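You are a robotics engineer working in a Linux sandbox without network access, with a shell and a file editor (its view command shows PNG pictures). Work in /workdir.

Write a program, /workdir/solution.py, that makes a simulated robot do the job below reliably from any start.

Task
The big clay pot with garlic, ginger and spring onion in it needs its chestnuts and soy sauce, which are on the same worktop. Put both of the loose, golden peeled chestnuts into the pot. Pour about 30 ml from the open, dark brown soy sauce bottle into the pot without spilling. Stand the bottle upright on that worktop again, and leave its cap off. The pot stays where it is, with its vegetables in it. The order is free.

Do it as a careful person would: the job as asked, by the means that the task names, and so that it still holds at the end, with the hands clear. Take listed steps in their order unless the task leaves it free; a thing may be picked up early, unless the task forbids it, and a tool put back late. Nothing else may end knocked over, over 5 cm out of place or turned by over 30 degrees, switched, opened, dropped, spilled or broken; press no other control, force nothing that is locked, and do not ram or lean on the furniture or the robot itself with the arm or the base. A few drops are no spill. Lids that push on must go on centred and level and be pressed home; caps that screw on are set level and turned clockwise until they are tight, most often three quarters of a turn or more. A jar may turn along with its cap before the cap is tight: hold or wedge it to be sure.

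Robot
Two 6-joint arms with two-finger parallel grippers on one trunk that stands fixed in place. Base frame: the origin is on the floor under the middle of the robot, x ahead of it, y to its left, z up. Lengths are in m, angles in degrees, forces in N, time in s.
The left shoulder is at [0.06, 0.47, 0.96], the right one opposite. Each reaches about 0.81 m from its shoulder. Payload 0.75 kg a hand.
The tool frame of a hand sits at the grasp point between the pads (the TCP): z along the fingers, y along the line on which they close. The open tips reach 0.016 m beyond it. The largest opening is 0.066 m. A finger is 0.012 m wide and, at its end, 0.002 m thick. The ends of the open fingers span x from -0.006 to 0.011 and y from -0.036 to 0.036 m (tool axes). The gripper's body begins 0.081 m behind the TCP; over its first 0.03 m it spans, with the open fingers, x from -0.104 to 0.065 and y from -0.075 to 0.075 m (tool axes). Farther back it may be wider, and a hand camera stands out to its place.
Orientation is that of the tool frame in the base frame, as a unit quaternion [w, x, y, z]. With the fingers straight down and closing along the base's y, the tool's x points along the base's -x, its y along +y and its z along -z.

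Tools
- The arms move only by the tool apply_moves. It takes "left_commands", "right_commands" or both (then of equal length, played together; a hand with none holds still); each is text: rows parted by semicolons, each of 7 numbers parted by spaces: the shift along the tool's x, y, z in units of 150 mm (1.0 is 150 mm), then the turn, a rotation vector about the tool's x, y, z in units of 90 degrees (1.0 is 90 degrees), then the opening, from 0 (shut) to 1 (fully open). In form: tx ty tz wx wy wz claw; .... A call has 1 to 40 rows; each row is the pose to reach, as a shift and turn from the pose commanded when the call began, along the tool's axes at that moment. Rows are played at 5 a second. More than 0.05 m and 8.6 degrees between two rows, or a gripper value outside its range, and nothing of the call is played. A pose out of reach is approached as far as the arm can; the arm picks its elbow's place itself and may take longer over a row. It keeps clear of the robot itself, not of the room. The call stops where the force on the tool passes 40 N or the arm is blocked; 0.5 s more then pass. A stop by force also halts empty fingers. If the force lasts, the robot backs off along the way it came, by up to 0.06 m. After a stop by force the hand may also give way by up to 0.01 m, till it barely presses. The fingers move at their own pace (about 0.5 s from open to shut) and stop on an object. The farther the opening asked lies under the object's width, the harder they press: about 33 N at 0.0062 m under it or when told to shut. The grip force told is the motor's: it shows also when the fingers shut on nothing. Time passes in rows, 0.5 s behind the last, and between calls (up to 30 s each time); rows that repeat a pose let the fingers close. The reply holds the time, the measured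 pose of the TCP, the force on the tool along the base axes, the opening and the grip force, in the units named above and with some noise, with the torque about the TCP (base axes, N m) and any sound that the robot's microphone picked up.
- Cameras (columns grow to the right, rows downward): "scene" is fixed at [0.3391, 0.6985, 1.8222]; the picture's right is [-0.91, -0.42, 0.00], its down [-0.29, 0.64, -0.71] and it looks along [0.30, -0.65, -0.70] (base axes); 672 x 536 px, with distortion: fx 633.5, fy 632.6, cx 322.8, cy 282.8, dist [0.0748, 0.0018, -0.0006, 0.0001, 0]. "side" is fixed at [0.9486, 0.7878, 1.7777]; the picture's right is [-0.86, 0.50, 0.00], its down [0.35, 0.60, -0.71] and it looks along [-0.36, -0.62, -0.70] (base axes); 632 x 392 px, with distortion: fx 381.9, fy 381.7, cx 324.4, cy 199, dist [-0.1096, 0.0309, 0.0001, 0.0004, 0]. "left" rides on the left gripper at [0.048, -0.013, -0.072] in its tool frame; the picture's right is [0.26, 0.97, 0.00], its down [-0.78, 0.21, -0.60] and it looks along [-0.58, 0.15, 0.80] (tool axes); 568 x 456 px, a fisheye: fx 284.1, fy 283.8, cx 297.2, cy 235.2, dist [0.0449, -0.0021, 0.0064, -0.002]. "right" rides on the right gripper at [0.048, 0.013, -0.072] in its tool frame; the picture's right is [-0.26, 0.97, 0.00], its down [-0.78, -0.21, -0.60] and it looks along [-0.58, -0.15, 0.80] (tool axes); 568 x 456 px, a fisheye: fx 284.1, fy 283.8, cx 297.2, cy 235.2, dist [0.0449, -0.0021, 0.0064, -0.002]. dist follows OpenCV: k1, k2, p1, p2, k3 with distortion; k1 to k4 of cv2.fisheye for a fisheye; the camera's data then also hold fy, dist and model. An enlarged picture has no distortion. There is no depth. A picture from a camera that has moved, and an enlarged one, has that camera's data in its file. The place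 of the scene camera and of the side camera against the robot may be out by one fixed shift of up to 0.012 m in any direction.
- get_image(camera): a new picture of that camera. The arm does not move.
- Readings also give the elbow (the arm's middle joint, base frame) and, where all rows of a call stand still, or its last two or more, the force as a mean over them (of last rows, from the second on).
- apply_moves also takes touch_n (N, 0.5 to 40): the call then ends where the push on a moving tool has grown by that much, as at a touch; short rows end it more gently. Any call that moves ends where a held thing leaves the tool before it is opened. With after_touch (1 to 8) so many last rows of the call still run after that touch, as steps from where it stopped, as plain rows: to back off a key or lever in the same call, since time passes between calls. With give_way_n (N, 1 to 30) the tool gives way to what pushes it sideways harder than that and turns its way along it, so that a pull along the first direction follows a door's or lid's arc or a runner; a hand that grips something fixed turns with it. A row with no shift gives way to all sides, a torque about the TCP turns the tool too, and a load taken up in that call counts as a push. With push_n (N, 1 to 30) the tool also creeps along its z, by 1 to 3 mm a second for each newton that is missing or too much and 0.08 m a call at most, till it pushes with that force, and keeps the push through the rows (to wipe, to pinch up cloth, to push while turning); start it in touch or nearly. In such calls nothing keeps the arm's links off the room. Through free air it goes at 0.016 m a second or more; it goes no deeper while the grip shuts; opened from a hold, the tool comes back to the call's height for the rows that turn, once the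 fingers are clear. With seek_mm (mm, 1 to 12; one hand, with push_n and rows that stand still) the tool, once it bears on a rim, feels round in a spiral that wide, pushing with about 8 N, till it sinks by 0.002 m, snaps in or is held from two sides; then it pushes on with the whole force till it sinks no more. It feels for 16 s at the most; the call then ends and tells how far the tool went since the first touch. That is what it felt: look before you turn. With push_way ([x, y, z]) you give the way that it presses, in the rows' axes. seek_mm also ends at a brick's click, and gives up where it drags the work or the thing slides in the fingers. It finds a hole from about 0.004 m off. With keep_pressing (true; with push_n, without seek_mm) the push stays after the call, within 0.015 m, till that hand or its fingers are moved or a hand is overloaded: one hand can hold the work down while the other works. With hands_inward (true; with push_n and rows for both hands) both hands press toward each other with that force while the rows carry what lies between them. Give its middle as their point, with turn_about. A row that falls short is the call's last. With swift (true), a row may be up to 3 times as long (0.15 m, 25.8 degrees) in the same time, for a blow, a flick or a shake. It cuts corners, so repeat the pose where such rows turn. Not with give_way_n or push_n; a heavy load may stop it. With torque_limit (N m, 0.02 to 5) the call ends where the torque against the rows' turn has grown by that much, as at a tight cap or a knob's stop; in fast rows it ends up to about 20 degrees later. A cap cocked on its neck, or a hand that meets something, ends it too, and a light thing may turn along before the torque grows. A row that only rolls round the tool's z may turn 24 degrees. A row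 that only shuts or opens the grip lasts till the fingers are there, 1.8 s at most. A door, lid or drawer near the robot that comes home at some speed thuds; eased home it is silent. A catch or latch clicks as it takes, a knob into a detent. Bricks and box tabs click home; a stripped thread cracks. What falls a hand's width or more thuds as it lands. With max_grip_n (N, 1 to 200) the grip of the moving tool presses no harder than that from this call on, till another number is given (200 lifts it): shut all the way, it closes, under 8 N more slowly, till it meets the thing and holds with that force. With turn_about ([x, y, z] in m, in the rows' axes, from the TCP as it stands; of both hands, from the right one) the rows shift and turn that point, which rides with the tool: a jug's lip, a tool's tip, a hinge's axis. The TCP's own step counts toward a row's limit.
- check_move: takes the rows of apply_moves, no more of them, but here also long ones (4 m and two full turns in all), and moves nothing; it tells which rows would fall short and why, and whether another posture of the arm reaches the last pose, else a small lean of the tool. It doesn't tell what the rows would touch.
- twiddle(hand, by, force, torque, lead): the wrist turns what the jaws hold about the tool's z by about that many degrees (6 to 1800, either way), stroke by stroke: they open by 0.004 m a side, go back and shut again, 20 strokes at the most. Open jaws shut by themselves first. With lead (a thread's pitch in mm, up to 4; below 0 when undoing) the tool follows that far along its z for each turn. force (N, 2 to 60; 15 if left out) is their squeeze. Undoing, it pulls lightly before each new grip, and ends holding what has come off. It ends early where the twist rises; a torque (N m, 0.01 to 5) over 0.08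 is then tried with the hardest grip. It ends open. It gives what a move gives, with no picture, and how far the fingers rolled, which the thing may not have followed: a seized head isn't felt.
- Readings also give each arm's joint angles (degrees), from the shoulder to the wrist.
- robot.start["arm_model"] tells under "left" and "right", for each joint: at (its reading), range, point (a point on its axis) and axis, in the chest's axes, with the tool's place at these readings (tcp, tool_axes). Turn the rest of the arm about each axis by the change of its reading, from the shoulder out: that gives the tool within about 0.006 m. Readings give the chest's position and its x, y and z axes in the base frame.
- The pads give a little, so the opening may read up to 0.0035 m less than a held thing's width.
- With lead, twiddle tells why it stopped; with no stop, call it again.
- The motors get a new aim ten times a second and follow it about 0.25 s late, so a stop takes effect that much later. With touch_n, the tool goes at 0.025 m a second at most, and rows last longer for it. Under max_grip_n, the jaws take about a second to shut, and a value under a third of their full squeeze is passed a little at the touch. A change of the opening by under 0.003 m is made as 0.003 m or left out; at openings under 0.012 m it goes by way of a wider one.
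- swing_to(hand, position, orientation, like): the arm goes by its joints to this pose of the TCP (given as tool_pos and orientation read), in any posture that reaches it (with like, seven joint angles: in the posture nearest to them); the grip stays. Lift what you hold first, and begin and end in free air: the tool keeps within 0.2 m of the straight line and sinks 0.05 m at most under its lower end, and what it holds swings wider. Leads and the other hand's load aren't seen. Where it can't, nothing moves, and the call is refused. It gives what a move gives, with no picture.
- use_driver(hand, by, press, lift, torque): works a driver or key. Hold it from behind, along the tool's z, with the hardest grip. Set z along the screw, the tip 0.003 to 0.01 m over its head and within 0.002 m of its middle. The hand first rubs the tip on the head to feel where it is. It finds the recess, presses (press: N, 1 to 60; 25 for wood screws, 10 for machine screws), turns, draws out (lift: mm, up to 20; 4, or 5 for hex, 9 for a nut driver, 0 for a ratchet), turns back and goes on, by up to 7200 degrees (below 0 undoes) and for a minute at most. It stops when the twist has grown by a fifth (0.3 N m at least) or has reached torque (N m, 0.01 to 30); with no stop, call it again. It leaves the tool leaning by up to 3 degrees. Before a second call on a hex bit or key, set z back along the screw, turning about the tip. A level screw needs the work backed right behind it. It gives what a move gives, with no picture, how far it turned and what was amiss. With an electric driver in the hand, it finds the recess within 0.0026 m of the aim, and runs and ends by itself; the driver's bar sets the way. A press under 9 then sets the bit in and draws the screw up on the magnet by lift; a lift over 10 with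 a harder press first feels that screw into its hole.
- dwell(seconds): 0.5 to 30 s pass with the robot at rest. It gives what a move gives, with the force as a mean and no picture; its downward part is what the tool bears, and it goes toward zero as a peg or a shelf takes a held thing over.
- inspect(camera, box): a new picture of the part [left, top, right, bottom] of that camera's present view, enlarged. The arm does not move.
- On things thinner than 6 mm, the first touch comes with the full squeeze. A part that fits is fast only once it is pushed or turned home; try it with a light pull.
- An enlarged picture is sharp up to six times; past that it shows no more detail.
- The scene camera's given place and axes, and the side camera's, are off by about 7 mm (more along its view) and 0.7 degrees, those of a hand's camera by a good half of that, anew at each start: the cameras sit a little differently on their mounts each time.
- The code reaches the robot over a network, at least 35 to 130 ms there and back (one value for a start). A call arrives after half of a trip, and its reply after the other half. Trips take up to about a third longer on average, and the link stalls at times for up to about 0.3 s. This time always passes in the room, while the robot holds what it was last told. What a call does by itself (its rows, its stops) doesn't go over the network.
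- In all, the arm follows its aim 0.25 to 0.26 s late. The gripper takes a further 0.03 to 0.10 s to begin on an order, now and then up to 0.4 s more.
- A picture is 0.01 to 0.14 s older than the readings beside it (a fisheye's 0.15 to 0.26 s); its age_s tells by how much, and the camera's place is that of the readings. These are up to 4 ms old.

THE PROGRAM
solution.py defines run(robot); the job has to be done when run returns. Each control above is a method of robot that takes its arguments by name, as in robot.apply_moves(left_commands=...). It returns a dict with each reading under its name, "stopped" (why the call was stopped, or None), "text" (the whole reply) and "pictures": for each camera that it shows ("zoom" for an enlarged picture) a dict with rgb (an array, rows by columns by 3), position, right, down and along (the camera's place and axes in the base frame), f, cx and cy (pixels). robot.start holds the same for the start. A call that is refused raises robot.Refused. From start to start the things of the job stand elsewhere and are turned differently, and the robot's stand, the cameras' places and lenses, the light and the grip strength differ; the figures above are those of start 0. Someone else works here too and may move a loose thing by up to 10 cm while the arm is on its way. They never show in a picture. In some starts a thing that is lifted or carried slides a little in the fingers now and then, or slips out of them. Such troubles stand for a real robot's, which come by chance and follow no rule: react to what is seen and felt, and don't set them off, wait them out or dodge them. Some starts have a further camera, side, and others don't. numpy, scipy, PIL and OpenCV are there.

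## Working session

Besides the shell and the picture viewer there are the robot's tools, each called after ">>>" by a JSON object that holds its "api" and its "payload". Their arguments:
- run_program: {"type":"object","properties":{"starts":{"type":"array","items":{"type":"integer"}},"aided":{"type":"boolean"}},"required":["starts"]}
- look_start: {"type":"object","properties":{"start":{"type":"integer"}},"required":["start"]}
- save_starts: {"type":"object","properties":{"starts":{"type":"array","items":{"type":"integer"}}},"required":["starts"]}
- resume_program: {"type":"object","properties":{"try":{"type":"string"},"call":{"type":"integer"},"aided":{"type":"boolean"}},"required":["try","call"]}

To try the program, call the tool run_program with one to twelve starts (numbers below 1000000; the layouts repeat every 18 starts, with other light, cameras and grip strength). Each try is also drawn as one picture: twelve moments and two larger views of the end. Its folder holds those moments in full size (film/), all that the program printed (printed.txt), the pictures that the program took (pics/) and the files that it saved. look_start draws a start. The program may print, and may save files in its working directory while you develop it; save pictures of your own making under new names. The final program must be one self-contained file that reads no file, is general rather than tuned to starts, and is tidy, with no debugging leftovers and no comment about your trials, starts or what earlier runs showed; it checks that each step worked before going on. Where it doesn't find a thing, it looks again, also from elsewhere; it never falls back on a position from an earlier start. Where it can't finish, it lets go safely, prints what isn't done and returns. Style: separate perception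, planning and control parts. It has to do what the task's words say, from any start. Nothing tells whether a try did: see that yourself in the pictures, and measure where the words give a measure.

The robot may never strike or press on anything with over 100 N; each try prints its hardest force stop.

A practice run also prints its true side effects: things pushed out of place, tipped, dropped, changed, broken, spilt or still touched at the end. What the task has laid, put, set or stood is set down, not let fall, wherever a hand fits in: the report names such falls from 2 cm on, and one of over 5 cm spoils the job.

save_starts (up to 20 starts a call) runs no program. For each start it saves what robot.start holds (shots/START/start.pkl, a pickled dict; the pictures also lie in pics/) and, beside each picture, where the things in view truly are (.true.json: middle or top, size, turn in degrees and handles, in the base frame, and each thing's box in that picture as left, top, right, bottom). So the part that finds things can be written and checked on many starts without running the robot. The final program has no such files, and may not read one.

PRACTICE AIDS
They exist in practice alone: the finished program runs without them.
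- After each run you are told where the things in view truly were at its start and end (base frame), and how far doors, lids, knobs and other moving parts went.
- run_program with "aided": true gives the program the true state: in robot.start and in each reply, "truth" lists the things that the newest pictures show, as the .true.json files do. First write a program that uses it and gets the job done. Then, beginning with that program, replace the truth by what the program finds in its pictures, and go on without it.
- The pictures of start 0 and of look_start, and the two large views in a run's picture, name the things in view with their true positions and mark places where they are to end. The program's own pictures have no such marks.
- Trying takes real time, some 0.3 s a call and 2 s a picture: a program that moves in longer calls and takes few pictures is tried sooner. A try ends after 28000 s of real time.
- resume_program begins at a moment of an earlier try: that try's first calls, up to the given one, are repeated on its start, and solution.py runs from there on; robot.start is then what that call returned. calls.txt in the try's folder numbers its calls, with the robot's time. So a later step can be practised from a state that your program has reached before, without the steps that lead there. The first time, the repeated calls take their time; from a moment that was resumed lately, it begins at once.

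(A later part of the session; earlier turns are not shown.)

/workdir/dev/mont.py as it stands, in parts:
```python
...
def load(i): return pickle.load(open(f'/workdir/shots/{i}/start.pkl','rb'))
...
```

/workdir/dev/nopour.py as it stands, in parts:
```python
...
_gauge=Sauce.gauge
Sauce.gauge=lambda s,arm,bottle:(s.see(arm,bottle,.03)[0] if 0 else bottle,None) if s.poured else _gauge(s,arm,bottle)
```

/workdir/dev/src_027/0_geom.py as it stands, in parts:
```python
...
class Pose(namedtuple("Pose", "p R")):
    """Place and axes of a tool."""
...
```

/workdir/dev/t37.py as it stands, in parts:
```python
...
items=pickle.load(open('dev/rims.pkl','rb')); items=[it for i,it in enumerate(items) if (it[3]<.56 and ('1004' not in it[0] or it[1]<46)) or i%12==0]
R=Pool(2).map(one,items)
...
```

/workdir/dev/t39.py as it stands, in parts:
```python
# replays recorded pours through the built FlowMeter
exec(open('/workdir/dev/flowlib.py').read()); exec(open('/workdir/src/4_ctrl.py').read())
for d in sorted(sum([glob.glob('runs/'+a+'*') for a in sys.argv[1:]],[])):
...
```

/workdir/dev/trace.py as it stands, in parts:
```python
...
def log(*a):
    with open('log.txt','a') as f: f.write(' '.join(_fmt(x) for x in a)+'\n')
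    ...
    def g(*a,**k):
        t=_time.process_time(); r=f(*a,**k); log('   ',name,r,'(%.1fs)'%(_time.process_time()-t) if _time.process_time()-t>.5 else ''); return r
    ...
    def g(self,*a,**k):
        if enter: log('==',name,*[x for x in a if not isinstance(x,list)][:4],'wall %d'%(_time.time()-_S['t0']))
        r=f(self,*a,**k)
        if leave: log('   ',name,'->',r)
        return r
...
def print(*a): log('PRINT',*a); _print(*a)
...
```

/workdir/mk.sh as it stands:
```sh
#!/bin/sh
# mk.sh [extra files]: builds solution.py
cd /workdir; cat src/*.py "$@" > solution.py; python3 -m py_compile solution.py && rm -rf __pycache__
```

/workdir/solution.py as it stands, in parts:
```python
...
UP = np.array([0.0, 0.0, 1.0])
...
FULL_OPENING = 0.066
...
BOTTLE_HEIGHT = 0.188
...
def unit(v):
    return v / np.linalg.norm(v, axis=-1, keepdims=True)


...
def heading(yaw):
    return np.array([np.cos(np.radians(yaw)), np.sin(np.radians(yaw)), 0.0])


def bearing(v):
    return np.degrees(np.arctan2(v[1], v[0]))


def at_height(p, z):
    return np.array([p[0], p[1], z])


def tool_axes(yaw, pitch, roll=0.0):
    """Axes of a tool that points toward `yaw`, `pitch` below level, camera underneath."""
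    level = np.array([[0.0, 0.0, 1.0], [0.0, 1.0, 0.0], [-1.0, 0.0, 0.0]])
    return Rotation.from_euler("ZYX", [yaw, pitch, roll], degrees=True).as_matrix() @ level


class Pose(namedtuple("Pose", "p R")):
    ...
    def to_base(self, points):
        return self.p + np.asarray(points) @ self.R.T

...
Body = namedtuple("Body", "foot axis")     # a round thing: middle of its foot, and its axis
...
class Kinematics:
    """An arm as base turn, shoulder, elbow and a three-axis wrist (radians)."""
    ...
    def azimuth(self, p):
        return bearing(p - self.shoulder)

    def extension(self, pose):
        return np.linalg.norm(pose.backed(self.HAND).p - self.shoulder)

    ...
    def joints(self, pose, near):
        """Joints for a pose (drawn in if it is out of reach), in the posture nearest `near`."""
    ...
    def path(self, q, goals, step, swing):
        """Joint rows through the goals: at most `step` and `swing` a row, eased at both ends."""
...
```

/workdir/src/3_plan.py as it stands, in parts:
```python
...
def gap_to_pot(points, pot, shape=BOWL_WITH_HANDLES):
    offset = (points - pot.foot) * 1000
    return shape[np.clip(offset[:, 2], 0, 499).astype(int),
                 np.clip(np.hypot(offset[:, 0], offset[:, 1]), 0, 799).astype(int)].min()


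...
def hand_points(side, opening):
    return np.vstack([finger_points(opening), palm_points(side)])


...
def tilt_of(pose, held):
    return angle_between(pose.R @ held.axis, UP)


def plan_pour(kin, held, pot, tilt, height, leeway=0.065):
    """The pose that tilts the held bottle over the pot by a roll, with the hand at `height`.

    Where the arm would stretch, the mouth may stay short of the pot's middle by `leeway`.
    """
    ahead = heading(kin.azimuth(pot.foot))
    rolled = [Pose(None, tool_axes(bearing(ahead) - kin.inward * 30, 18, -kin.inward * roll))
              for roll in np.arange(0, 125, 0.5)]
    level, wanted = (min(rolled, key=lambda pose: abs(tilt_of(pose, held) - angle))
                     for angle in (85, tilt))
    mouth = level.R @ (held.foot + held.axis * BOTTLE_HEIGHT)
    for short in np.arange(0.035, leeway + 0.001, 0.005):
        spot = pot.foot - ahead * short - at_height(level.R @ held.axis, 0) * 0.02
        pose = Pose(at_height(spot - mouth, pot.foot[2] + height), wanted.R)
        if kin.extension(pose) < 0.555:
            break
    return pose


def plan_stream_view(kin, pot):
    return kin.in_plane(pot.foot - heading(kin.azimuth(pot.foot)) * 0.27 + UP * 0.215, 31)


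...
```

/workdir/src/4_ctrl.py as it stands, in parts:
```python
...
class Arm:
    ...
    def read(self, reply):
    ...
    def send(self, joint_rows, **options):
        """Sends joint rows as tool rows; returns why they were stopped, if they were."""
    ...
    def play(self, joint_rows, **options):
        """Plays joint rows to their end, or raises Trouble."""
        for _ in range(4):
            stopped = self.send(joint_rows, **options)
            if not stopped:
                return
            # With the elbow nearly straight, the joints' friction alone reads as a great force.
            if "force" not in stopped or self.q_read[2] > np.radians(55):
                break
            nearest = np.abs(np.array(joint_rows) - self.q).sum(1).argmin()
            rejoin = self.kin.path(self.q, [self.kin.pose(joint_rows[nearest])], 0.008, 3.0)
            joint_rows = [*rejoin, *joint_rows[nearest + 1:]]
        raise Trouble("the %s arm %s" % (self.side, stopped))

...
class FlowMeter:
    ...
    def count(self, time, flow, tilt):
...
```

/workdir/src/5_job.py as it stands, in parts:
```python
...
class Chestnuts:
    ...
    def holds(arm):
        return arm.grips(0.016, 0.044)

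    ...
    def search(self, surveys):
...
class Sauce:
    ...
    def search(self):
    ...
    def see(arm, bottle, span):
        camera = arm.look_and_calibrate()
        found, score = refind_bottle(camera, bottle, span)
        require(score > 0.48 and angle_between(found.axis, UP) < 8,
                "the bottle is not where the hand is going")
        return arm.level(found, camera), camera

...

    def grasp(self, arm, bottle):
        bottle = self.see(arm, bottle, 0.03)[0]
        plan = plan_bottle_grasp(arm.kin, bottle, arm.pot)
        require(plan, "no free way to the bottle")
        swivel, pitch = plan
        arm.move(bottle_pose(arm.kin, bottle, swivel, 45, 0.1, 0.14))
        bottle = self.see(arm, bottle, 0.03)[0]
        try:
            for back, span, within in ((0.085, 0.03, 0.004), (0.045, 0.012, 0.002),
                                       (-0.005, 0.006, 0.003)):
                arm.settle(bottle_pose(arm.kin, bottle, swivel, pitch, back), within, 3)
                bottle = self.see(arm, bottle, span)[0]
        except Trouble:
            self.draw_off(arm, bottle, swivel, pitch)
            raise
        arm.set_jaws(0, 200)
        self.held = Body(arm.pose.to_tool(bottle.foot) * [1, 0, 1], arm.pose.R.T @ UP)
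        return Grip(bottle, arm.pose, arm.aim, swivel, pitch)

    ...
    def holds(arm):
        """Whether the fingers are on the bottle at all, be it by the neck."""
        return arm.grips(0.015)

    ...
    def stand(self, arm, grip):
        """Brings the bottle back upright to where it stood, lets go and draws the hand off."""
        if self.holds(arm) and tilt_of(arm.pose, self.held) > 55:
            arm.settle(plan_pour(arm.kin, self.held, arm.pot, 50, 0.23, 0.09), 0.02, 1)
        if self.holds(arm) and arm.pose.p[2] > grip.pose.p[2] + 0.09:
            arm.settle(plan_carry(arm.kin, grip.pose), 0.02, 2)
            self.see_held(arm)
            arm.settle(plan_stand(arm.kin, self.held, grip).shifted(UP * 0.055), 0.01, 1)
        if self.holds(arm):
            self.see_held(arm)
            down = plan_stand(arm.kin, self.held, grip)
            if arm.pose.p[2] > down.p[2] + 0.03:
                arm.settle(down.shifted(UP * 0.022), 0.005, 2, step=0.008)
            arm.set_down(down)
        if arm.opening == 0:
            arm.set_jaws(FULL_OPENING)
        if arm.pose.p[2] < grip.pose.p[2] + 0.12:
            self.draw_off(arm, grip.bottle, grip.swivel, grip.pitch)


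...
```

```bash
cd /workdir && cat > dev/t43.py <<'E'
import re,glob,sys,numpy as np
for d in sorted(sum([glob.glob('/workdir/runs/'+a+'*') for a in sys.argv[1:]],[])):
    step='';T={}
    for l in open(d+'/log.txt'):
        m=re.search(r' ([lr]) n\d+ Pose.*F \[([^\]]*)\] w (\S+) g(\d+) q \[([^\]]*)\]',l)
        if not m: continue
        F=np.array(m[2].split(),float); q=np.radians(np.array(m[5].split(),float)); load=float(m[3])>.044 and int(m[4])>10
        fr=F[0]*np.cos(q[0])+F[1]*np.sin(q[0]); fz=F[2]
        a=q[1]+np.arctan2(.06,.3); e=.306*np.array([np.sin(a),np.cos(a)]); w=.3*np.array([np.sin(q[1]+q[2]),np.cos(q[1]+q[2])])
        cr=lambda r:r[1]*fr-r[0]*fz
        T.setdefault(m[1]+('B' if load else ''),[]).append((cr(e+w),cr(w),np.linalg.norm(F)*np.sin(q[2]-.197)))
    print(d[18:],' | '.join('%s sh %.1f %.1f el %.1f %.1f K %.0f'%(k,*np.percentile(np.array(v)[:,0],[2,98]),*np.percentile(np.array(v)[:,1],[2,98]),np.array(v)[:,2].max()) for k,v in sorted(T.items())))
E
python3 dev/t43.py 026 027 028; awk '/== pour/{f=1} f' runs/028_start2019/log.txt | grep "^ #.* r n" | cut -c1-160 | head -22
```

```text
start1005 l sh -3.5 4.2 el -2.3 2.6 K 20 | r sh -6.3 3.4 el -2.0 2.3 K 18 | rB sh -2.7 5.3 el -2.0 3.6 K 18
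start1006 l sh -4.3 4.4 el -2.5 2.7 K 21 | r sh -2.4 3.3 el -2.3 3.1 K 18 | rB sh -2.6 6.5 el -2.1 3.9 K 19
start1007 l sh -3.6 4.1 el -2.4 2.7 K 21 | r sh -2.4 2.8 el -2.4 2.9 K 18 | rB sh -3.2 5.7 el -2.4 3.7 K 20
start1008 l sh -7.0 4.7 el -4.7 2.4 K 24 | r sh -5.9 4.1 el -2.3 2.8 K 19 | rB sh -3.3 6.5 el -2.3 3.6 K 23
start1009 l sh -5.8 3.4 el -3.1 2.4 K 20 | r sh -2.2 3.5 el -2.3 2.9 K 19 | rB sh -4.2 6.3 el -3.1 3.9 K 19
start1010 l sh -4.6 4.5 el -2.2 2.2 K 19 | r sh -5.8 3.9 el -2.5 2.5 K 18 | rB sh -3.3 5.9 el -2.1 3.7 K 21
start1011 l sh -7.4 3.7 el -4.3 2.5 K 19 | r sh -2.5 3.8 el -1.9 2.3 K 20 | rB sh -4.0 7.0 el -2.8 3.8 K 22
start1022 l sh -5.6 4.3 el -2.5 2.8 K 22 | r sh -5.7 3.9 el -2.1 2.6 K 20 | rB sh -3.1 5.8 el -2.4 4.0 K 20
start2000 l sh -6.1 4.9 el -4.5 2.1 K 19 | r sh -7.6 3.3 el -5.3 2.6 K 34 | rB sh -2.2 5.9 el -1.7 3.7 K 21
start2001 l sh -3.0 4.0 el -2.2 2.7 K 19 | r sh -2.6 4.0 el -2.0 2.4 K 21 | rB sh -2.0 6.9 el -0.9 3.6 K 22
start2002 l sh -9.0 3.9 el -3.5 2.7 K 28 | r sh -2.5 2.9 el -2.2 2.3 K 18 | rB sh -3.2 6.6 el -2.4 3.5 K 20
start2003 l sh -3.9 4.2 el -2.5 2.8 K 20 | r sh -2.6 4.1 el -2.1 2.7 K 20 | rB sh -4.5 7.5 el -2.7 4.1 K 22
start2004 l sh -6.1 3.8 el -4.6 2.1 K 21 | r sh -2.3 3.1 el -2.5 2.9 K 19 | rB sh -3.0 6.9 el -2.4 4.1 K 20
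start2005 l sh -3.0 3.5 el -2.0 2.3 K 19 | r sh -2.1 3.2 el -1.9 2.6 K 18 | rB sh -3.3 6.4 el -2.2 3.6 K 20
start2006 l sh -8.4 4.1 el -2.9 2.4 K 25 | r sh -2.6 3.9 el -2.2 2.8 K 19 | rB sh -4.3 6.7 el -2.8 4.0 K 23
start2007 l sh -8.9 3.9 el -2.4 2.4 K 21 | r sh -2.1 3.7 el -2.3 2.9 K 18 | rB sh -3.4 6.9 el -2.6 4.1 K 23
start2008 l sh -4.8 3.7 el -2.1 2.4 K 19 | r sh -2.6 4.4 el -2.3 2.9 K 22 | rB sh -4.3 6.9 el -2.8 4.1 K 19
start2009 l sh -3.8 3.7 el -1.9 2.3 K 17 | r sh -2.3 3.7 el -2.0 2.7 K 17 | rB sh -3.1 6.3 el -2.4 3.6 K 18
start2010 l sh -3.7 3.9 el -2.1 2.2 K 17 | r sh -2.0 2.9 el -2.0 2.7 K 16 | rB sh -4.1 7.0 el -2.9 3.7 K 20
start2011 l sh -5.5 5.1 el -4.2 2.0 K 21 | r sh -5.4 3.2 el -2.2 2.7 K 19 | rB sh -3.9 6.2 el -2.9 4.1 K 17
start2012 l sh -3.4 3.9 el -2.5 2.6 K 21 | r sh -5.4 4.0 el -2.3 2.8 K 20 | rB sh -3.8 5.6 el -2.2 3.7 K 21
start2013 l sh -2.8 4.2 el -2.2 2.5 K 19 | r sh -5.5 3.2 el -1.9 2.4 K 17 | rB sh -3.6 5.1 el -2.2 3.6 K 18
start2014 l sh -12.5 4.3 el -5.7 2.8 K 29 | r sh -2.6 3.5 el -2.4 2.9 K 19 | rB sh -3.4 6.7 el -3.1 4.2 K 24
start2015 l sh -3.6 4.0 el -2.7 2.9 K 20 | r sh -2.4 3.1 el -2.3 2.7 K 18 | rB sh -2.5 6.2 el -2.2 3.9 K 20
start2016 l sh -4.1 4.7 el -3.8 2.4 K 19 | r sh -5.8 3.2 el -2.2 2.5 K 20 | rB sh -2.9 6.9 el -2.5 3.9 K 23
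start2017 l sh -3.1 4.4 el -2.3 2.7 K 19 | r sh -2.5 3.5 el -2.2 2.8 K 19 | rB sh -3.4 6.6 el -2.8 3.8 K 20
start2018 l sh -3.3 4.0 el -2.2 1.7 K 19 | r sh -5.5 3.2 el -1.9 2.3 K 19 | rB sh -3.5 6.4 el -2.0 4.1 K 19
start2019 l sh -3.2 3.6 el -2.4 2.5 K 18 | r sh -2.9 3.9 el -2.0 2.2 K 19 | rB sh -1.7 6.8 el -0.9 3.5 K 24
start2020 l sh -6.8 4.6 el -2.3 2.6 K 23 | r sh -2.3 2.9 el -2.0 2.3 K 19 | rB sh -3.0 6.2 el -2.0 3.8 K 19
start2021 l sh -4.5 4.4 el -2.6 2.7 K 20 | r sh -2.3 3.9 el -1.9 2.6 K 21 | rB sh -3.3 7.1 el -2.3 3.8 K 18
start2022 l sh -5.4 3.4 el -1.9 2.0 K 17 | r sh -2.2 3.4 el -2.3 3.1 K 20 | rB sh -3.7 6.7 el -2.6 3.9 K 20
start2023 l sh -6.2 3.6 el -2.1 2.2 K 29 | r sh -2.6 3.5 el -2.9 2.6 K 18 | rB sh -1.4 5.4 el 2.5 3.7 K 15
 #120 t164.0 r n17 Pose([ 0.6409 -0.111   1.1578] y12 p15) err [ 1. -1. -9.] [-0.6  0.9  0.2] F [-6. -6. -2.] w 0.048 g29 q [ 39  31  54 -51  34  -3] T54.47 
 #122 t168.9 r n11 Pose([ 0.6712 -0.0836  1.0779] y12 p18) err [  0.  -0. -13.] [-1.1  1.  -0.3] F [-22. -21.  -7.] w 0.048 g29 q [ 39  44  46 -50  34 -21] T71.
 #125 t173.0 r n8 Pose([ 0.6685 -0.0854  1.0667] y12 p22) err [0. 0. 0.] [0. 0. 0.] F [-6. -6. -2.] w 0.048 g29 q [ 39  44  46 -46  36 -11] T58.72 stopped in ro
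 #126 t175.5 r n13 Pose([ 0.6693 -0.0847  1.0636] y12 p20) err [0. 0. 0.] [0. 0. 0.] F [6. 4. 1.] w 0.048 g28 q [ 39  43  47 -49  34 -11] T61.41 stopped in row 
 #127 t178.1 r n13 Pose([ 0.6685 -0.0859  1.0657] y12 p21) err [0. 0. 0.] [0. 0. 0.] F [5. 5. 1.] w 0.048 g29 q [ 39  43  46 -47  35 -12] T61.22 stopped in row 
 #128 t181.3 r n15 Pose([ 0.6679 -0.0845  1.0665] y12 p21) err [0. 0. 0.] [0. 0. 0.] F [-3. -1. -1.] w 0.048 g28 q [ 39  43  46 -46  35 -12] T59.89 stopped in r
 #129 t182.9 r n7 Pose([ 0.6655 -0.0879  1.0539] y11 p23) err [0. 0. 0.] [0. 0. 0.] F [-17. -13.  -4.] w 0.048 g28 q [ 39  43  48 -47  35  -6] T55.66 stopped in
 #130 t185.8 r n12 Pose([ 0.6649 -0.0888  1.0559] y11 p23) err [0. 0. 0.] [0. 0. 0.] F [6. 5. 2.] w 0.048 g29 q [ 39  43  48 -46  36  -6] T54.78 stopped in row 
 #131 t188.6 r n12 Pose([ 0.6637 -0.0896  1.0568] y11 p24) err [0. 0. 0.] [0. 0. 0.] F [-19. -17.  -8.] w 0.048 g29 q [ 39  43  48 -45  36  -6] T54.48 stopped i
 #132 t191.4 r n11 Pose([ 0.6618 -0.0903  1.066 ] y11 p23) err [0. 0. 0.] [0. 0. 0.] F [-9. -8. -5.] w 0.048 g29 q [ 39  42  49 -46  36  -5] T52.98 stopped in r
 #134 t198.4 r n22 Pose([ 0.681  -0.1705  0.9939] y25 p20) err [  1.   5. -20.] [-0.3  2.  -0.3] F [21.  8. -6.] w 0.0477 g26 q [26 35 76  9  1 -9] T1.99 
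 #135 t200.1 r n5 Pose([ 0.6805 -0.1767  1.0069] y25 p19) err [  2.   5. -27.] [-0.3  2.5 -0.4] F [23. 12. -7.] w 0.0477 g27 q [25 34 77  1  0 -1] T0.58 
 #136 t200.9 r n1 Pose([ 0.6803 -0.177   1.0079] y25 p18) err [  2.   4. -19.] [-0.2  1.9 -0.1] F [19. 10. -5.] w 0.0477 g26 q [25 34 77 -3 -2  4] T0.64 
 #137 t201.7 r n1 Pose([ 0.6801 -0.1769  1.0082] y25 p17) err [  2.   4. -12.] [-0.4  0.9 -0.1] F [13.  9. -3.] w 0.0477 g27 q [25 34 78 -5 -2  6] T1.06 
 #138 t202.7 r n1 Pose([ 0.6799 -0.1772  1.0075] y25 p18) err [ 1.  3. -6.] [-0.4  0.1 -0.1] F [ 4.  3. -4.] w 0.0477 g27 q [25 34 78 -6 -2  7] T0.77 
 #139 t203.5 r n1 Pose([ 0.6798 -0.1775  1.0057] y25 p18) err [ 1.  2. -0.] [-0.4 -0.2 -0.1] F [-7. -5. -5.] w 0.0477 g26 q [25 34 78 -8 -2  9] T0.32 
 #140 t204.4 r n1 Pose([ 0.68   -0.1776  1.0061] y25 p18) err [1. 1. 7.] [-0.3 -0.6 -0.3] F [-6. -3.  1.] w 0.0477 g27 q [25 34 78 -7 -2  7] T0.47 
 #141 t205.2 r n1 Pose([ 0.6804 -0.1776  1.0006] y25 p18) err [2. 1. 9.] [-0.2 -0.7 -0.4] F [-4. -2.  2.] w 0.0477 g26 q [25 34 78 -3 -2  3] T0.16 
 #142 t206.5 r n1 Pose([ 0.6811 -0.1761  0.9951] y25 p18) err [ 2.  1. 10.] [-0.3 -0.9 -0.4] F [-5. -3.  1.] w 0.0477 g27 q [25 35 78 -6 -3  7] T0.20 
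 #143 t208.0 r n1 Pose([ 0.681  -0.1763  0.9946] y25 p18) err [ 2.  1. 10.] [-0.2 -0.5 -0.4] F [-7. -3. -2.] w 0.0657 g0 q [25 35 78 -6 -3  7] 
 #144 t210.6 r n10 Pose([ 0.5969 -0.2139  0.9883] y26 p16) err [ 4.  3. -9.] [-0.5  0.7 -0.2] F [16.  8. -5.] w 0.0657 g0 q [ 25  20 106  -2 -19   3] 
 #145 t213.1 r n8 Pose([ 0.5818 -0.2213  1.0379] y26 p46) err [  1.   2. -14.] [-0.4  0.6 -0.6] F [ 2.  2. -8.] w 0.0657 g0 q [25 17 83  2 38 -2] 
```

```bash
cd /workdir && python3 - <<'E'
def sub(f,a,b,n=1):
    s=open(f).read(); assert s.count(a)==n,(f,a,s.count(a)); open(f,'w').write(s.replace(a,b))
s=open('src/3_plan.py').read()
a=s.index('def plan_pour('); b=s.index('def plan_stream_view')
s=s[:a]+'''def plan_pour(kin, held, pot, tilt, height, leeway=0.065):
    """The pose that tilts the held bottle over the pot by a roll, with the hand at `height`.

    To keep the elbow bent, the mouth may stay short of the pot's middle by `leeway`, and
    the hand may lie flatter.
    """
    ahead = heading(kin.azimuth(pot.foot))
    for pitch in (18, 14, 10, 6):
        rolled = [Pose(None, tool_axes(bearing(ahead) - kin.inward * 30, pitch, -kin.inward * roll))
                  for roll in np.arange(0, 125, 0.5)]
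        level, wanted = (min(rolled, key=lambda pose: abs(tilt_of(pose, held) - angle))
                         for angle in (85, tilt))
        mouth = level.R @ (held.foot + held.axis * BOTTLE_HEIGHT)
        for short in np.arange(0.035, leeway + 0.001, 0.005):
            spot = pot.foot - ahead * short - at_height(level.R @ held.axis, 0) * 0.02
            pose = Pose(at_height(spot - mouth, pot.foot[2] + height), wanted.R)
            if kin.extension(pose) < 0.555:
                return pose
    return pose


'''+s[b:]
open('src/3_plan.py','w').write(s)
sub('src/4_ctrl.py','''        for _ in range(4):
            stopped = self.send(''','''        for _ in range(12):
            stopped = self.send(''')
sub('src/5_job.py','''        if self.holds(arm) and arm.pose.p[2] > grip.pose.p[2] + 0.09:
''','''        away = arm.pose.p - grip.pose.p
        if self.holds(arm) and (away[2] > 0.11 or np.linalg.norm(away[:2]) > 0.05):
''')
sub('src/5_job.py','''    def grasp(self, arm, bottle):
        bottle = self.see(''','''    def grasp(self, arm, bottle):
        arm.opening = FULL_OPENING
        bottle = self.see(''')
sub('dev/nopour.py','if s.poured else','if s.poured>20 else')
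E
./mk.sh; cat > dev/t44.py <<'E'
import pickle,glob,sys; sys.path.insert(0,'/workdir')
from solution import *
st=pickle.load(open(sorted(glob.glob('/workdir/shots/*/start.pkl'))[0],'rb')); kin=Kinematics(st,'right')
held=Body(np.array([.0795,0,.0135]),unit(np.array([-.964,0,-.265])))
for p in ([.62,-.08],[.62,.02],[.63,.032],[.632,.061],[.645,.075],[.62,.07],[.65,.09]):
    pot=Body(np.r_[p,.91],UP); out=[]
    for tilt,h,lw in ((55,.22,.09),(72,.18,.065),(88,.18,.065),(50,.23,.09)):
        P=plan_pour(kin,held,pot,tilt,h,lw); q=np.degrees(kin.joints(P,np.radians([30,30,60,-50,30,0])))
        m=P.to_base(held.foot+held.axis*BOTTLE_HEIGHT)-pot.foot
        out.append('p%.0f el%.0f w%.0f/%.0f gap%.0f m%.0f/%.0f'%(np.degrees(np.arcsin(-P.R[2,2])),q[2],q[3],q[4],1000*gap_to_pot(P.to_base(hand_points('right',.05)),pot),1000*np.hypot(*m[:2]),1000*m[2]))
    print(p,' | '.join(out))
E
python3 dev/t44.py
```

```text
[0.62, -0.08] p18 el76 w-62/28 gap66 m53/283 | p18 el82 w-75/26 gap20 m44/215 | p18 el82 w-75/26 gap25 m46/186 | p18 el74 w-59/29 gap79 m58/300
[0.62, 0.02] p18 el59 w-53/32 gap64 m64/283 | p18 el60 w-60/30 gap20 m44/215 | p18 el60 w-60/30 gap25 m46/186 | p18 el59 w-52/33 gap76 m72/300
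[0.63, 0.032] p18 el59 w-53/32 gap61 m76/283 | p18 el59 w-60/30 gap20 m57/215 | p18 el59 w-60/30 gap23 m60/186 | p18 el59 w-52/33 gap73 m84/300
[0.632, 0.061] p18 el60 w-54/32 gap65 m98/283 | p14 el60 w-71/28 gap19 m72/214 | p14 el60 w-71/28 gap15 m74/185 | p14 el60 w-62/30 gap68 m99/300
[0.645, 0.075] p10 el59 w-73/28 gap51 m103/282 | p6 el57 w-91/27 gap7 m74/213 | p6 el57 w-91/27 gap5 m73/185 | p6 el61 w-84/27 gap56 m110/299
[0.62, 0.07] p18 el59 w-53/32 gap64 m94/283 | p14 el59 w-70/28 gap16 m67/214 | p14 el59 w-70/28 gap16 m69/185 | p18 el59 w-52/33 gap76 m101/300
[0.65, 0.09] p6 el56 w-82/27 gap44 m106/281 | p6 el50 w-85/27 gap7 m74/213 | p6 el50 w-85/27 gap5 m73/185 | p6 el54 w-79/28 gap56 m110/299
```

```bash
cd /workdir && python3 - <<'E'
def sub(f,a,b,n=1):
    s=open(f).read(); assert s.count(a)==n,(f,a,s.count(a)); open(f,'w').write(s.replace(a,b))
sub('src/3_plan.py','''    the hand may lie flatter.
''','''    the hand may lie flatter, which takes a little more height.
''')
sub('src/3_plan.py','''    for pitch in (18, 14, 10, 6):
        rolled = [Pose(None, tool_axes(bearing(ahead) - kin.inward * 30, pitch, -kin.inward * roll))
''','''    yaw = bearing(ahead) - kin.inward * 30
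    for pitch, extra in ((18, 0), (14, 0.003), (10, 0.007), (6, 0.012)):
        rolled = [Pose(None, tool_axes(yaw, pitch, -kin.inward * roll))
''')
sub('src/3_plan.py','pot.foot[2] + height), wanted.R)','pot.foot[2] + height + extra), wanted.R)')
E
./mk.sh; python3 dev/t44.py; awk 'length>100{print FILENAME": "FNR": "length}' src/*.py; sed -n '/^def plan_pour/,/^def plan_stream/p' src/3_plan.py; ./mk.sh dev/trace.py
```

```text
[0.62, -0.08] p18 el76 w-62/28 gap66 m53/283 | p18 el82 w-75/26 gap20 m44/215 | p18 el82 w-75/26 gap25 m46/186 | p18 el74 w-59/29 gap79 m58/300
[0.62, 0.02] p18 el59 w-53/32 gap64 m64/283 | p18 el60 w-60/30 gap20 m44/215 | p18 el60 w-60/30 gap25 m46/186 | p18 el59 w-52/33 gap76 m72/300
[0.63, 0.032] p18 el59 w-53/32 gap61 m76/283 | p18 el59 w-60/30 gap20 m57/215 | p18 el59 w-60/30 gap23 m60/186 | p18 el59 w-52/33 gap73 m84/300
[0.632, 0.061] p18 el60 w-54/32 gap65 m98/283 | p14 el60 w-70/28 gap21 m72/217 | p14 el60 w-70/28 gap18 m74/188 | p14 el60 w-61/30 gap71 m99/303
[0.645, 0.075] p6 el60 w-83/27 gap56 m106/293 | p6 el55 w-87/27 gap13 m74/225 | p6 el55 w-87/27 gap17 m73/197 | p6 el59 w-80/27 gap68 m110/311
[0.62, 0.07] p18 el59 w-53/32 gap64 m94/283 | p14 el59 w-69/28 gap19 m67/217 | p14 el59 w-69/28 gap19 m69/188 | p18 el59 w-52/33 gap76 m101/300
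[0.65, 0.09] p6 el54 w-78/28 gap56 m106/293 | p6 el48 w-81/28 gap13 m74/225 | p6 el48 w-81/28 gap17 m73/197 | p6 el52 w-74/28 gap68 m110/311
def plan_pour(kin, held, pot, tilt, height, leeway=0.065):
    """The pose that tilts the held bottle over the pot by a roll, with the hand at `height`.

    To keep the elbow bent, the mouth may stay short of the pot's middle by `leeway`, and
    the hand may lie flatter, which takes a little more height.
    """
    ahead = heading(kin.azimuth(pot.foot))
    yaw = bearing(ahead) - kin.inward * 30
    for pitch, extra in ((18, 0), (14, 0.003), (10, 0.007), (6, 0.012)):
        rolled = [Pose(None, tool_axes(yaw, pitch, -kin.inward * roll))
                  for roll in np.arange(0, 125, 0.5)]
        level, wanted = (min(rolled, key=lambda pose: abs(tilt_of(pose, held) - angle))
                         for angle in (85, tilt))
        mouth = level.R @ (held.foot + held.axis * BOTTLE_HEIGHT)
        for short in np.arange(0.035, leeway + 0.001, 0.005):
            spot = pot.foot - ahead * short - at_height(level.R @ held.axis, 0) * 0.02
            pose = Pose(at_height(spot - mouth, pot.foot[2] + height + extra), wanted.R)
            if kin.extension(pose) < 0.555:
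                return pose
    return pose


def plan_stream_view(kin, pot):
```

>>> {"api": "run_program", "payload": {"starts": [2037,2055,2073,2024,2042,2035]}}

```text
start 2037: the program ran to its end; ended at 210 s after 285 calls; force stops 0; side effects: none; picture: runs/029_start2037/film.png
truly, at the start (base frame, m): peeled chestnut middle [0.65, 0.319, 0.921], turned -70.0 degrees; clay pot middle [0.632, 0.061, 0.965], turned 174.0 degrees; peeled chestnut middle [0.514, 0.337, 0.921], turned -139.0 degrees; soy sauce bottle middle [0.669, -0.192, 1.004], turned -157.0 degrees; sink unit worktop top [0.808, 0.033, 0.91], turned -90.0 degrees; rear left burner knob middle [0.413, -0.521, 0.866], turned to 0.0 degrees (shut 0.0, open 270.0); front left burner knob middle [0.413, -0.404, 0.866], turned to 0.0 degrees (shut 0.0, open 270.0); oven dial middle [0.413, -0.658, 0.866], turned to 0.0 degrees (shut 0.0, open 270.0); medium burner cap middle [0.598, -0.428, 0.918], turned -180.0 degrees; spring onion piece middle [0.569, 0.065, 0.926], turned -119.0 degrees; ginger slice middle [0.585, 0.097, 0.924], turned 174.0 degrees; garlic clove middle [0.594, 0.121, 0.926], turned 105.0 degrees; spring onion piece middle [0.581, 0.074, 0.927], turned -113.0 degrees; spring onion piece middle [0.6, 0.082, 0.928], turned 55.0 degrees; ginger slice middle [0.628, 0.151, 0.935], turned 163.0 degrees; spring onion piece middle [0.627, 0.132, 0.931], turned -1.0 degrees
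truly, at the end (base frame, m): peeled chestnut middle [0.629, 0.025, 0.932], turned -86.0 degrees; clay pot middle [0.632, 0.061, 0.965], turned 174.0 degrees; peeled chestnut middle [0.667, 0.071, 0.94], turned -150.0 degrees; soy sauce bottle middle [0.671, -0.191, 1.004], turned -157.0 degrees; sink unit worktop top [0.808, 0.033, 0.91], turned -90.0 degrees; rear left burner knob middle [0.413, -0.521, 0.866], turned to 0.0 degrees (shut 0.0, open 270.0); front left burner knob middle [0.413, -0.404, 0.866], turned to 0.0 degrees (shut 0.0, open 270.0); oven dial middle [0.413, -0.658, 0.866], turned to 0.0 degrees (shut 0.0, open 270.0); medium burner cap middle [0.598, -0.428, 0.918], turned -180.0 degrees; spring onion piece middle [0.573, 0.088, 0.925], turned -134.0 degrees; spring onion piece middle [0.573, 0.049, 0.929], turned -8.0 degrees; spring onion piece middle [0.605, 0.113, 0.928], turned -12.0 degrees; ginger slice middle [0.585, 0.076, 0.923], turned 12.0 degrees; garlic clove middle [0.599, 0.091, 0.925], turned -59.0 degrees; spring onion piece middle [0.576, 0.032, 0.924], turned -57.0 degrees; spring onion piece middle [0.632, 0.123, 0.926], turned 177.0 degrees
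truly, parts that move: rear left burner knob turns from 0 (shut) to 270 (open) degrees: 0 at the start, 0 to 0 on the way, 0 at the end; front left burner knob turns from 0 (shut) to 270 (open) degrees: 0 at the start, 0 to 0 on the way, 0 at the end; oven dial turns from 0 (shut) to 270 (open) degrees: 0 at the start, 0 to 0 on the way, 0 at the end; kettle switch turns from 0 (shut) to 14 (open) degrees: 0 at the start, 0 to 0 on the way, 0 at the end; kettle lid turns from 0 (shut) to 82 (open) degrees: -0 at the start, -0 to -0 on the way, -0 at the end
about 35 ml of sauce poured
Done.

start 2055: the program ran to its end; ended at 212 s after 395 calls; force stops 0; side effects: none; picture: runs/029_start2055/film.png
truly, at the start (base frame, m): peeled chestnut middle [0.65, 0.319, 0.921], turned -70.0 degrees; clay pot middle [0.632, 0.061, 0.965], turned 174.0 degrees; peeled chestnut middle [0.514, 0.337, 0.921], turned -139.0 degrees; soy sauce bottle middle [0.669, -0.192, 1.004], turned -157.0 degrees; sink unit worktop top [0.808, 0.033, 0.91], turned -90.0 degrees; rear left burner knob middle [0.413, -0.521, 0.866], turned to 0.0 degrees (shut 0.0, open 270.0); front left burner knob middle [0.413, -0.404, 0.866], turned to 0.0 degrees (shut 0.0, open 270.0); oven dial middle [0.413, -0.658, 0.866], turned to 0.0 degrees (shut 0.0, open 270.0); medium burner cap middle [0.598, -0.428, 0.918], turned -180.0 degrees
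truly, at the end (base frame, m): peeled chestnut middle [0.666, 0.085, 0.934], turned -24.0 degrees; clay pot middle [0.632, 0.061, 0.965], turned 174.0 degrees; peeled chestnut middle [0.631, 0.027, 0.932], turned -173.0 degrees; soy sauce bottle middle [0.671, -0.191, 1.004], turned -157.0 degrees; sink unit worktop top [0.808, 0.033, 0.91], turned -90.0 degrees; rear left burner knob middle [0.413, -0.521, 0.866], turned to 0.0 degrees (shut 0.0, open 270.0); front left burner knob middle [0.413, -0.404, 0.866], turned to 0.0 degrees (shut 0.0, open 270.0); oven dial middle [0.413, -0.658, 0.866], turned to 0.0 degrees (shut 0.0, open 270.0); medium burner cap middle [0.598, -0.428, 0.918], turned -180.0 degrees
truly, parts that move: rear left burner knob turns from 0 (shut) to 270 (open) degrees: 0 at the start, 0 to 0 on the way, 0 at the end; front left burner knob turns from 0 (shut) to 270 (open) degrees: 0 at the start, 0 to 0 on the way, 0 at the end; oven dial turns from 0 (shut) to 270 (open) degrees: 0 at the start, 0 to 0 on the way, 0 at the end; kettle switch turns from 0 (shut) to 14 (open) degrees: 0 at the start, 0 to 0 on the way, 0 at the end; kettle lid turns from 0 (shut) to 82 (open) degrees: -0 at the start, -0 to -0 on the way, -0 at the end
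about 32 ml of sauce poured
Done.

start 2073: the program ran to its end; ended at 196 s after 374 calls; force stops 0; side effects: none; picture: runs/029_start2073/film.png
truly, at the start (base frame, m): peeled chestnut middle [0.65, 0.319, 0.921], turned -70.0 degrees; clay pot middle [0.632, 0.061, 0.965], turned 174.0 degrees; peeled chestnut middle [0.514, 0.337, 0.921], turned -139.0 degrees; soy sauce bottle middle [0.669, -0.192, 1.004], turned -157.0 degrees; sink unit worktop top [0.808, 0.033, 0.91], turned -90.0 degrees; rear left burner knob middle [0.413, -0.521, 0.866], turned to 0.0 degrees (shut 0.0, open 270.0); front left burner knob middle [0.413, -0.404, 0.866], turned to 0.0 degrees (shut 0.0, open 270.0); oven dial middle [0.413, -0.658, 0.866], turned to 0.0 degrees (shut 0.0, open 270.0); medium burner cap middle [0.598, -0.428, 0.918], turned -180.0 degrees
truly, at the end (base frame, m): peeled chestnut middle [0.663, 0.078, 0.936], turned -51.0 degrees; clay pot middle [0.632, 0.061, 0.965], turned 174.0 degrees; peeled chestnut middle [0.633, 0.034, 0.932], turned -165.0 degrees; soy sauce bottle middle [0.67, -0.19, 1.004], turned -162.0 degrees; sink unit worktop top [0.808, 0.033, 0.91], turned -90.0 degrees; rear left burner knob middle [0.413, -0.521, 0.866], turned to 0.0 degrees (shut 0.0, open 270.0); front left burner knob middle [0.413, -0.404, 0.866], turned to 0.0 degrees (shut 0.0, open 270.0); oven dial middle [0.413, -0.658, 0.866], turned to 0.0 degrees (shut 0.0, open 270.0); medium burner cap middle [0.598, -0.428, 0.918], turned -180.0 degrees; rear right burner knob middle [0.413, -0.795, 0.866], turned to 0.0 degrees (shut 0.0, open 270.0)
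truly, parts that move: rear left burner knob turns from 0 (shut) to 270 (open) degrees: 0 at the start, 0 to 0 on the way, 0 at the end; front left burner knob turns from 0 (shut) to 270 (open) degrees: 0 at the start, 0 to 0 on the way, 0 at the end; oven dial turns from 0 (shut) to 270 (open) degrees: 0 at the start, 0 to 0 on the way, 0 at the end; kettle switch turns from 0 (shut) to 14 (open) degrees: 0 at the start, 0 to 0 on the way, 0 at the end; kettle lid turns from 0 (shut) to 82 (open) degrees: -0 at the start, -0 to -0 on the way, -0 at the end; rear right burner knob turns from 0 (shut) to 270 (open) degrees: 0 at the start, 0 to 0 on the way, 0 at the end
about 32 ml of sauce poured
Done.

start 2024: the program ran to its end; ended at 194 s after 352 calls; force stops 0; side effects: none; picture: runs/029_start2024/film.png
truly, at the start (base frame, m): peeled chestnut middle [0.619, 0.352, 0.921], turned 167.0 degrees; clay pot middle [0.62, 0.07, 0.965], turned 180.0 degrees; peeled chestnut middle [0.556, 0.388, 0.921], turned -39.0 degrees; soy sauce bottle middle [0.638, -0.184, 1.004], turned -40.0 degrees; sink unit worktop top [0.808, 0.083, 0.91], turned -90.0 degrees; rear left burner knob middle [0.413, -0.471, 0.866], turned to 0.0 degrees (shut 0.0, open 270.0); front left burner knob middle [0.413, -0.354, 0.866], turned to 0.0 degrees (shut 0.0, open 270.0); oven dial middle [0.413, -0.608, 0.866], turned to 0.0 degrees (shut 0.0, open 270.0); medium burner cap middle [0.598, -0.378, 0.918], turned -180.0 degrees; garlic clove middle [0.576, 0.126, 0.926], turned 111.0 degrees; ginger slice middle [0.57, 0.101, 0.924], turned 180.0 degrees; spring onion piece middle [0.557, 0.067, 0.926], turned -113.0 degrees; spring onion piece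 middle [0.568, 0.078, 0.927], turned -107.0 degrees; rear right burner knob middle [0.413, -0.745, 0.866], turned to 0.0 degrees (shut 0.0, open 270.0); ginger slice middle [0.607, 0.159, 0.935], turned 169.0 degrees; spring onion piece middle [0.585, 0.087, 0.928], turned 61.0 degrees
truly, at the end (base frame, m): peeled chestnut middle [0.617, 0.037, 0.932], turned -179.0 degrees; clay pot middle [0.62, 0.07, 0.965], turned 180.0 degrees; peeled chestnut middle [0.629, 0.087, 0.934], turned -28.0 degrees; soy sauce bottle middle [0.641, -0.182, 1.004], turned -42.0 degrees; sink unit worktop top [0.808, 0.083, 0.91], turned -90.0 degrees; rear left burner knob middle [0.413, -0.471, 0.866], turned to 0.0 degrees (shut 0.0, open 270.0); front left burner knob middle [0.413, -0.354, 0.866], turned to 0.0 degrees (shut 0.0, open 270.0); oven dial middle [0.413, -0.608, 0.866], turned to 0.0 degrees (shut 0.0, open 270.0); medium burner cap middle [0.598, -0.378, 0.918], turned -180.0 degrees; garlic clove middle [0.532, 0.086, 0.93], turned 146.0 degrees; spring onion piece middle [0.57, 0.136, 0.93], turned -150.0 degrees; spring onion piece middle [0.555, 0.081, 0.926], turned -94.0 degrees; spring onion piece middle [0.587, 0.097, 0.933], turned -39.0 degrees; rear right burner knob middle [0.413, -0.745, 0.866], turned to 0.0 degrees (shut 0.0, open 270.0); ginger slice middle [0.592, 0.108, 0.926], turned -128.0 degrees; spring onion piece middle [0.584, 0.077, 0.924], turned 52.0 degrees
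truly, parts that move: rear left burner knob turns from 0 (shut) to 270 (open) degrees: 0 at the start, 0 to 0 on the way, 0 at the end; front left burner knob turns from 0 (shut) to 270 (open) degrees: 0 at the start, 0 to 0 on the way, 0 at the end; oven dial turns from 0 (shut) to 270 (open) degrees: 0 at the start, 0 to 0 on the way, 0 at the end; rear right burner knob turns from 0 (shut) to 270 (open) degrees: 0 at the start, 0 to 0 on the way, 0 at the end; kettle switch turns from 0 (shut) to 14 (open) degrees: 0 at the start, 0 to 0 on the way, 0 at the end
about 35 ml of sauce poured
Done.

start 2042: the program ran to its end; ended at 206 s after 236 calls; force stops 0; side effects: none; picture: runs/029_start2042/film.png
truly, at the start (base frame, m): peeled chestnut middle [0.619, 0.352, 0.921], turned 167.0 degrees; clay pot middle [0.62, 0.07, 0.965], turned 180.0 degrees; peeled chestnut middle [0.556, 0.388, 0.921], turned -39.0 degrees; soy sauce bottle middle [0.638, -0.184, 1.004], turned -40.0 degrees; sink unit worktop top [0.808, 0.083, 0.91], turned -90.0 degrees; rear left burner knob middle [0.413, -0.471, 0.866], turned to 0.0 degrees (shut 0.0, open 270.0); front left burner knob middle [0.413, -0.354, 0.866], turned to 0.0 degrees (shut 0.0, open 270.0); oven dial middle [0.413, -0.608, 0.866], turned to 0.0 degrees (shut 0.0, open 270.0); medium burner cap middle [0.598, -0.378, 0.918], turned -180.0 degrees; ginger slice middle [0.57, 0.101, 0.924], turned 180.0 degrees; spring onion piece middle [0.557, 0.067, 0.926], turned -113.0 degrees; garlic clove middle [0.576, 0.126, 0.926], turned 111.0 degrees; spring onion piece middle [0.568, 0.078, 0.927], turned -107.0 degrees; ginger slice middle [0.607, 0.159, 0.935], turned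 169.0 degrees; spring onion piece middle [0.585, 0.087, 0.928], turned 61.0 degrees; spring onion piece middle [0.607, 0.14, 0.931], turned 5.0 degrees
truly, at the end (base frame, m): peeled chestnut middle [0.614, 0.03, 0.932], turned 134.0 degrees; clay pot middle [0.62, 0.07, 0.965], turned 180.0 degrees; peeled chestnut middle [0.657, 0.081, 0.938], turned -80.0 degrees; soy sauce bottle middle [0.641, -0.18, 1.004], turned -41.0 degrees; sink unit worktop top [0.808, 0.083, 0.91], turned -90.0 degrees; rear left burner knob middle [0.413, -0.471, 0.866], turned to 0.0 degrees (shut 0.0, open 270.0); front left burner knob middle [0.413, -0.354, 0.866], turned to 0.0 degrees (shut 0.0, open 270.0); oven dial middle [0.413, -0.608, 0.866], turned to 0.0 degrees (shut 0.0, open 270.0); medium burner cap middle [0.598, -0.378, 0.918], turned -180.0 degrees; ginger slice middle [0.559, 0.111, 0.928], turned 6.0 degrees; garlic clove middle [0.573, 0.127, 0.929], turned -40.0 degrees; spring onion piece middle [0.558, 0.09, 0.926], turned -134.0 degrees; spring onion piece middle [0.561, 0.074, 0.925], turned -133.0 degrees; spring onion piece middle [0.568, 0.067, 0.925], turned 50.0 degrees; spring onion piece middle [0.596, 0.133, 0.932], turned -112.0 degrees; ginger slice middle [0.599, 0.142, 0.927], turned 148.0 degrees
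truly, parts that move: rear left burner knob turns from 0 (shut) to 270 (open) degrees: 0 at the start, 0 to 0 on the way, 0 at the end; front left burner knob turns from 0 (shut) to 270 (open) degrees: 0 at the start, 0 to 0 on the way, 0 at the end; oven dial turns from 0 (shut) to 270 (open) degrees: 0 at the start, 0 to 0 on the way, 0 at the end; rear right burner knob turns from 0 (shut) to 270 (open) degrees: 0 at the start, 0 to 0 on the way, 0 at the end; kettle switch turns from 0 (shut) to 14 (open) degrees: 0 at the start, 0 to 0 on the way, 0 at the end
about 31 ml of sauce poured
Done.

start 2035: the program ran to its end; ended at 214 s after 281 calls; force stops 0; side effects: none; picture: runs/029_start2035/film.png
truly, at the start (base frame, m): peeled chestnut middle [0.634, 0.285, 0.921], turned 86.0 degrees; clay pot middle [0.629, 0.032, 0.965], turned 170.0 degrees; peeled chestnut middle [0.571, 0.323, 0.921], turned -150.0 degrees; soy sauce bottle middle [0.533, -0.24, 1.004], turned 81.0 degrees; sink unit worktop top [0.808, 0.033, 0.91], turned -90.0 degrees; rear left burner knob middle [0.413, -0.521, 0.866], turned to 0.0 degrees (shut 0.0, open 270.0); front left burner knob middle [0.413, -0.404, 0.866], turned to 0.0 degrees (shut 0.0, open 270.0); oven dial middle [0.413, -0.658, 0.866], turned to 0.0 degrees (shut 0.0, open 270.0); medium burner cap middle [0.598, -0.428, 0.918], turned -180.0 degrees
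truly, at the end (base frame, m): peeled chestnut middle [0.624, 0.002, 0.932], turned 130.0 degrees; clay pot middle [0.629, 0.032, 0.965], turned 170.0 degrees; peeled chestnut middle [0.662, 0.029, 0.937], turned 178.0 degrees; soy sauce bottle middle [0.535, -0.237, 1.004], turned 81.0 degrees; sink unit worktop top [0.808, 0.033, 0.91], turned -90.0 degrees; rear left burner knob middle [0.413, -0.521, 0.866], turned to 0.0 degrees (shut 0.0, open 270.0); front left burner knob middle [0.413, -0.404, 0.866], turned to 0.0 degrees (shut 0.0, open 270.0); oven dial middle [0.413, -0.658, 0.866], turned to 0.0 degrees (shut 0.0, open 270.0); medium burner cap middle [0.598, -0.428, 0.918], turned -180.0 degrees
truly, parts that move: rear left burner knob turns from 0 (shut) to 270 (open) degrees: 0 at the start, 0 to 0 on the way, 0 at the end; front left burner knob turns from 0 (shut) to 270 (open) degrees: 0 at the start, 0 to 0 on the way, 0 at the end; oven dial turns from 0 (shut) to 270 (open) degrees: 0 at the start, 0 to 0 on the way, 0 at the end
about 25 ml of sauce poured
Done.
```

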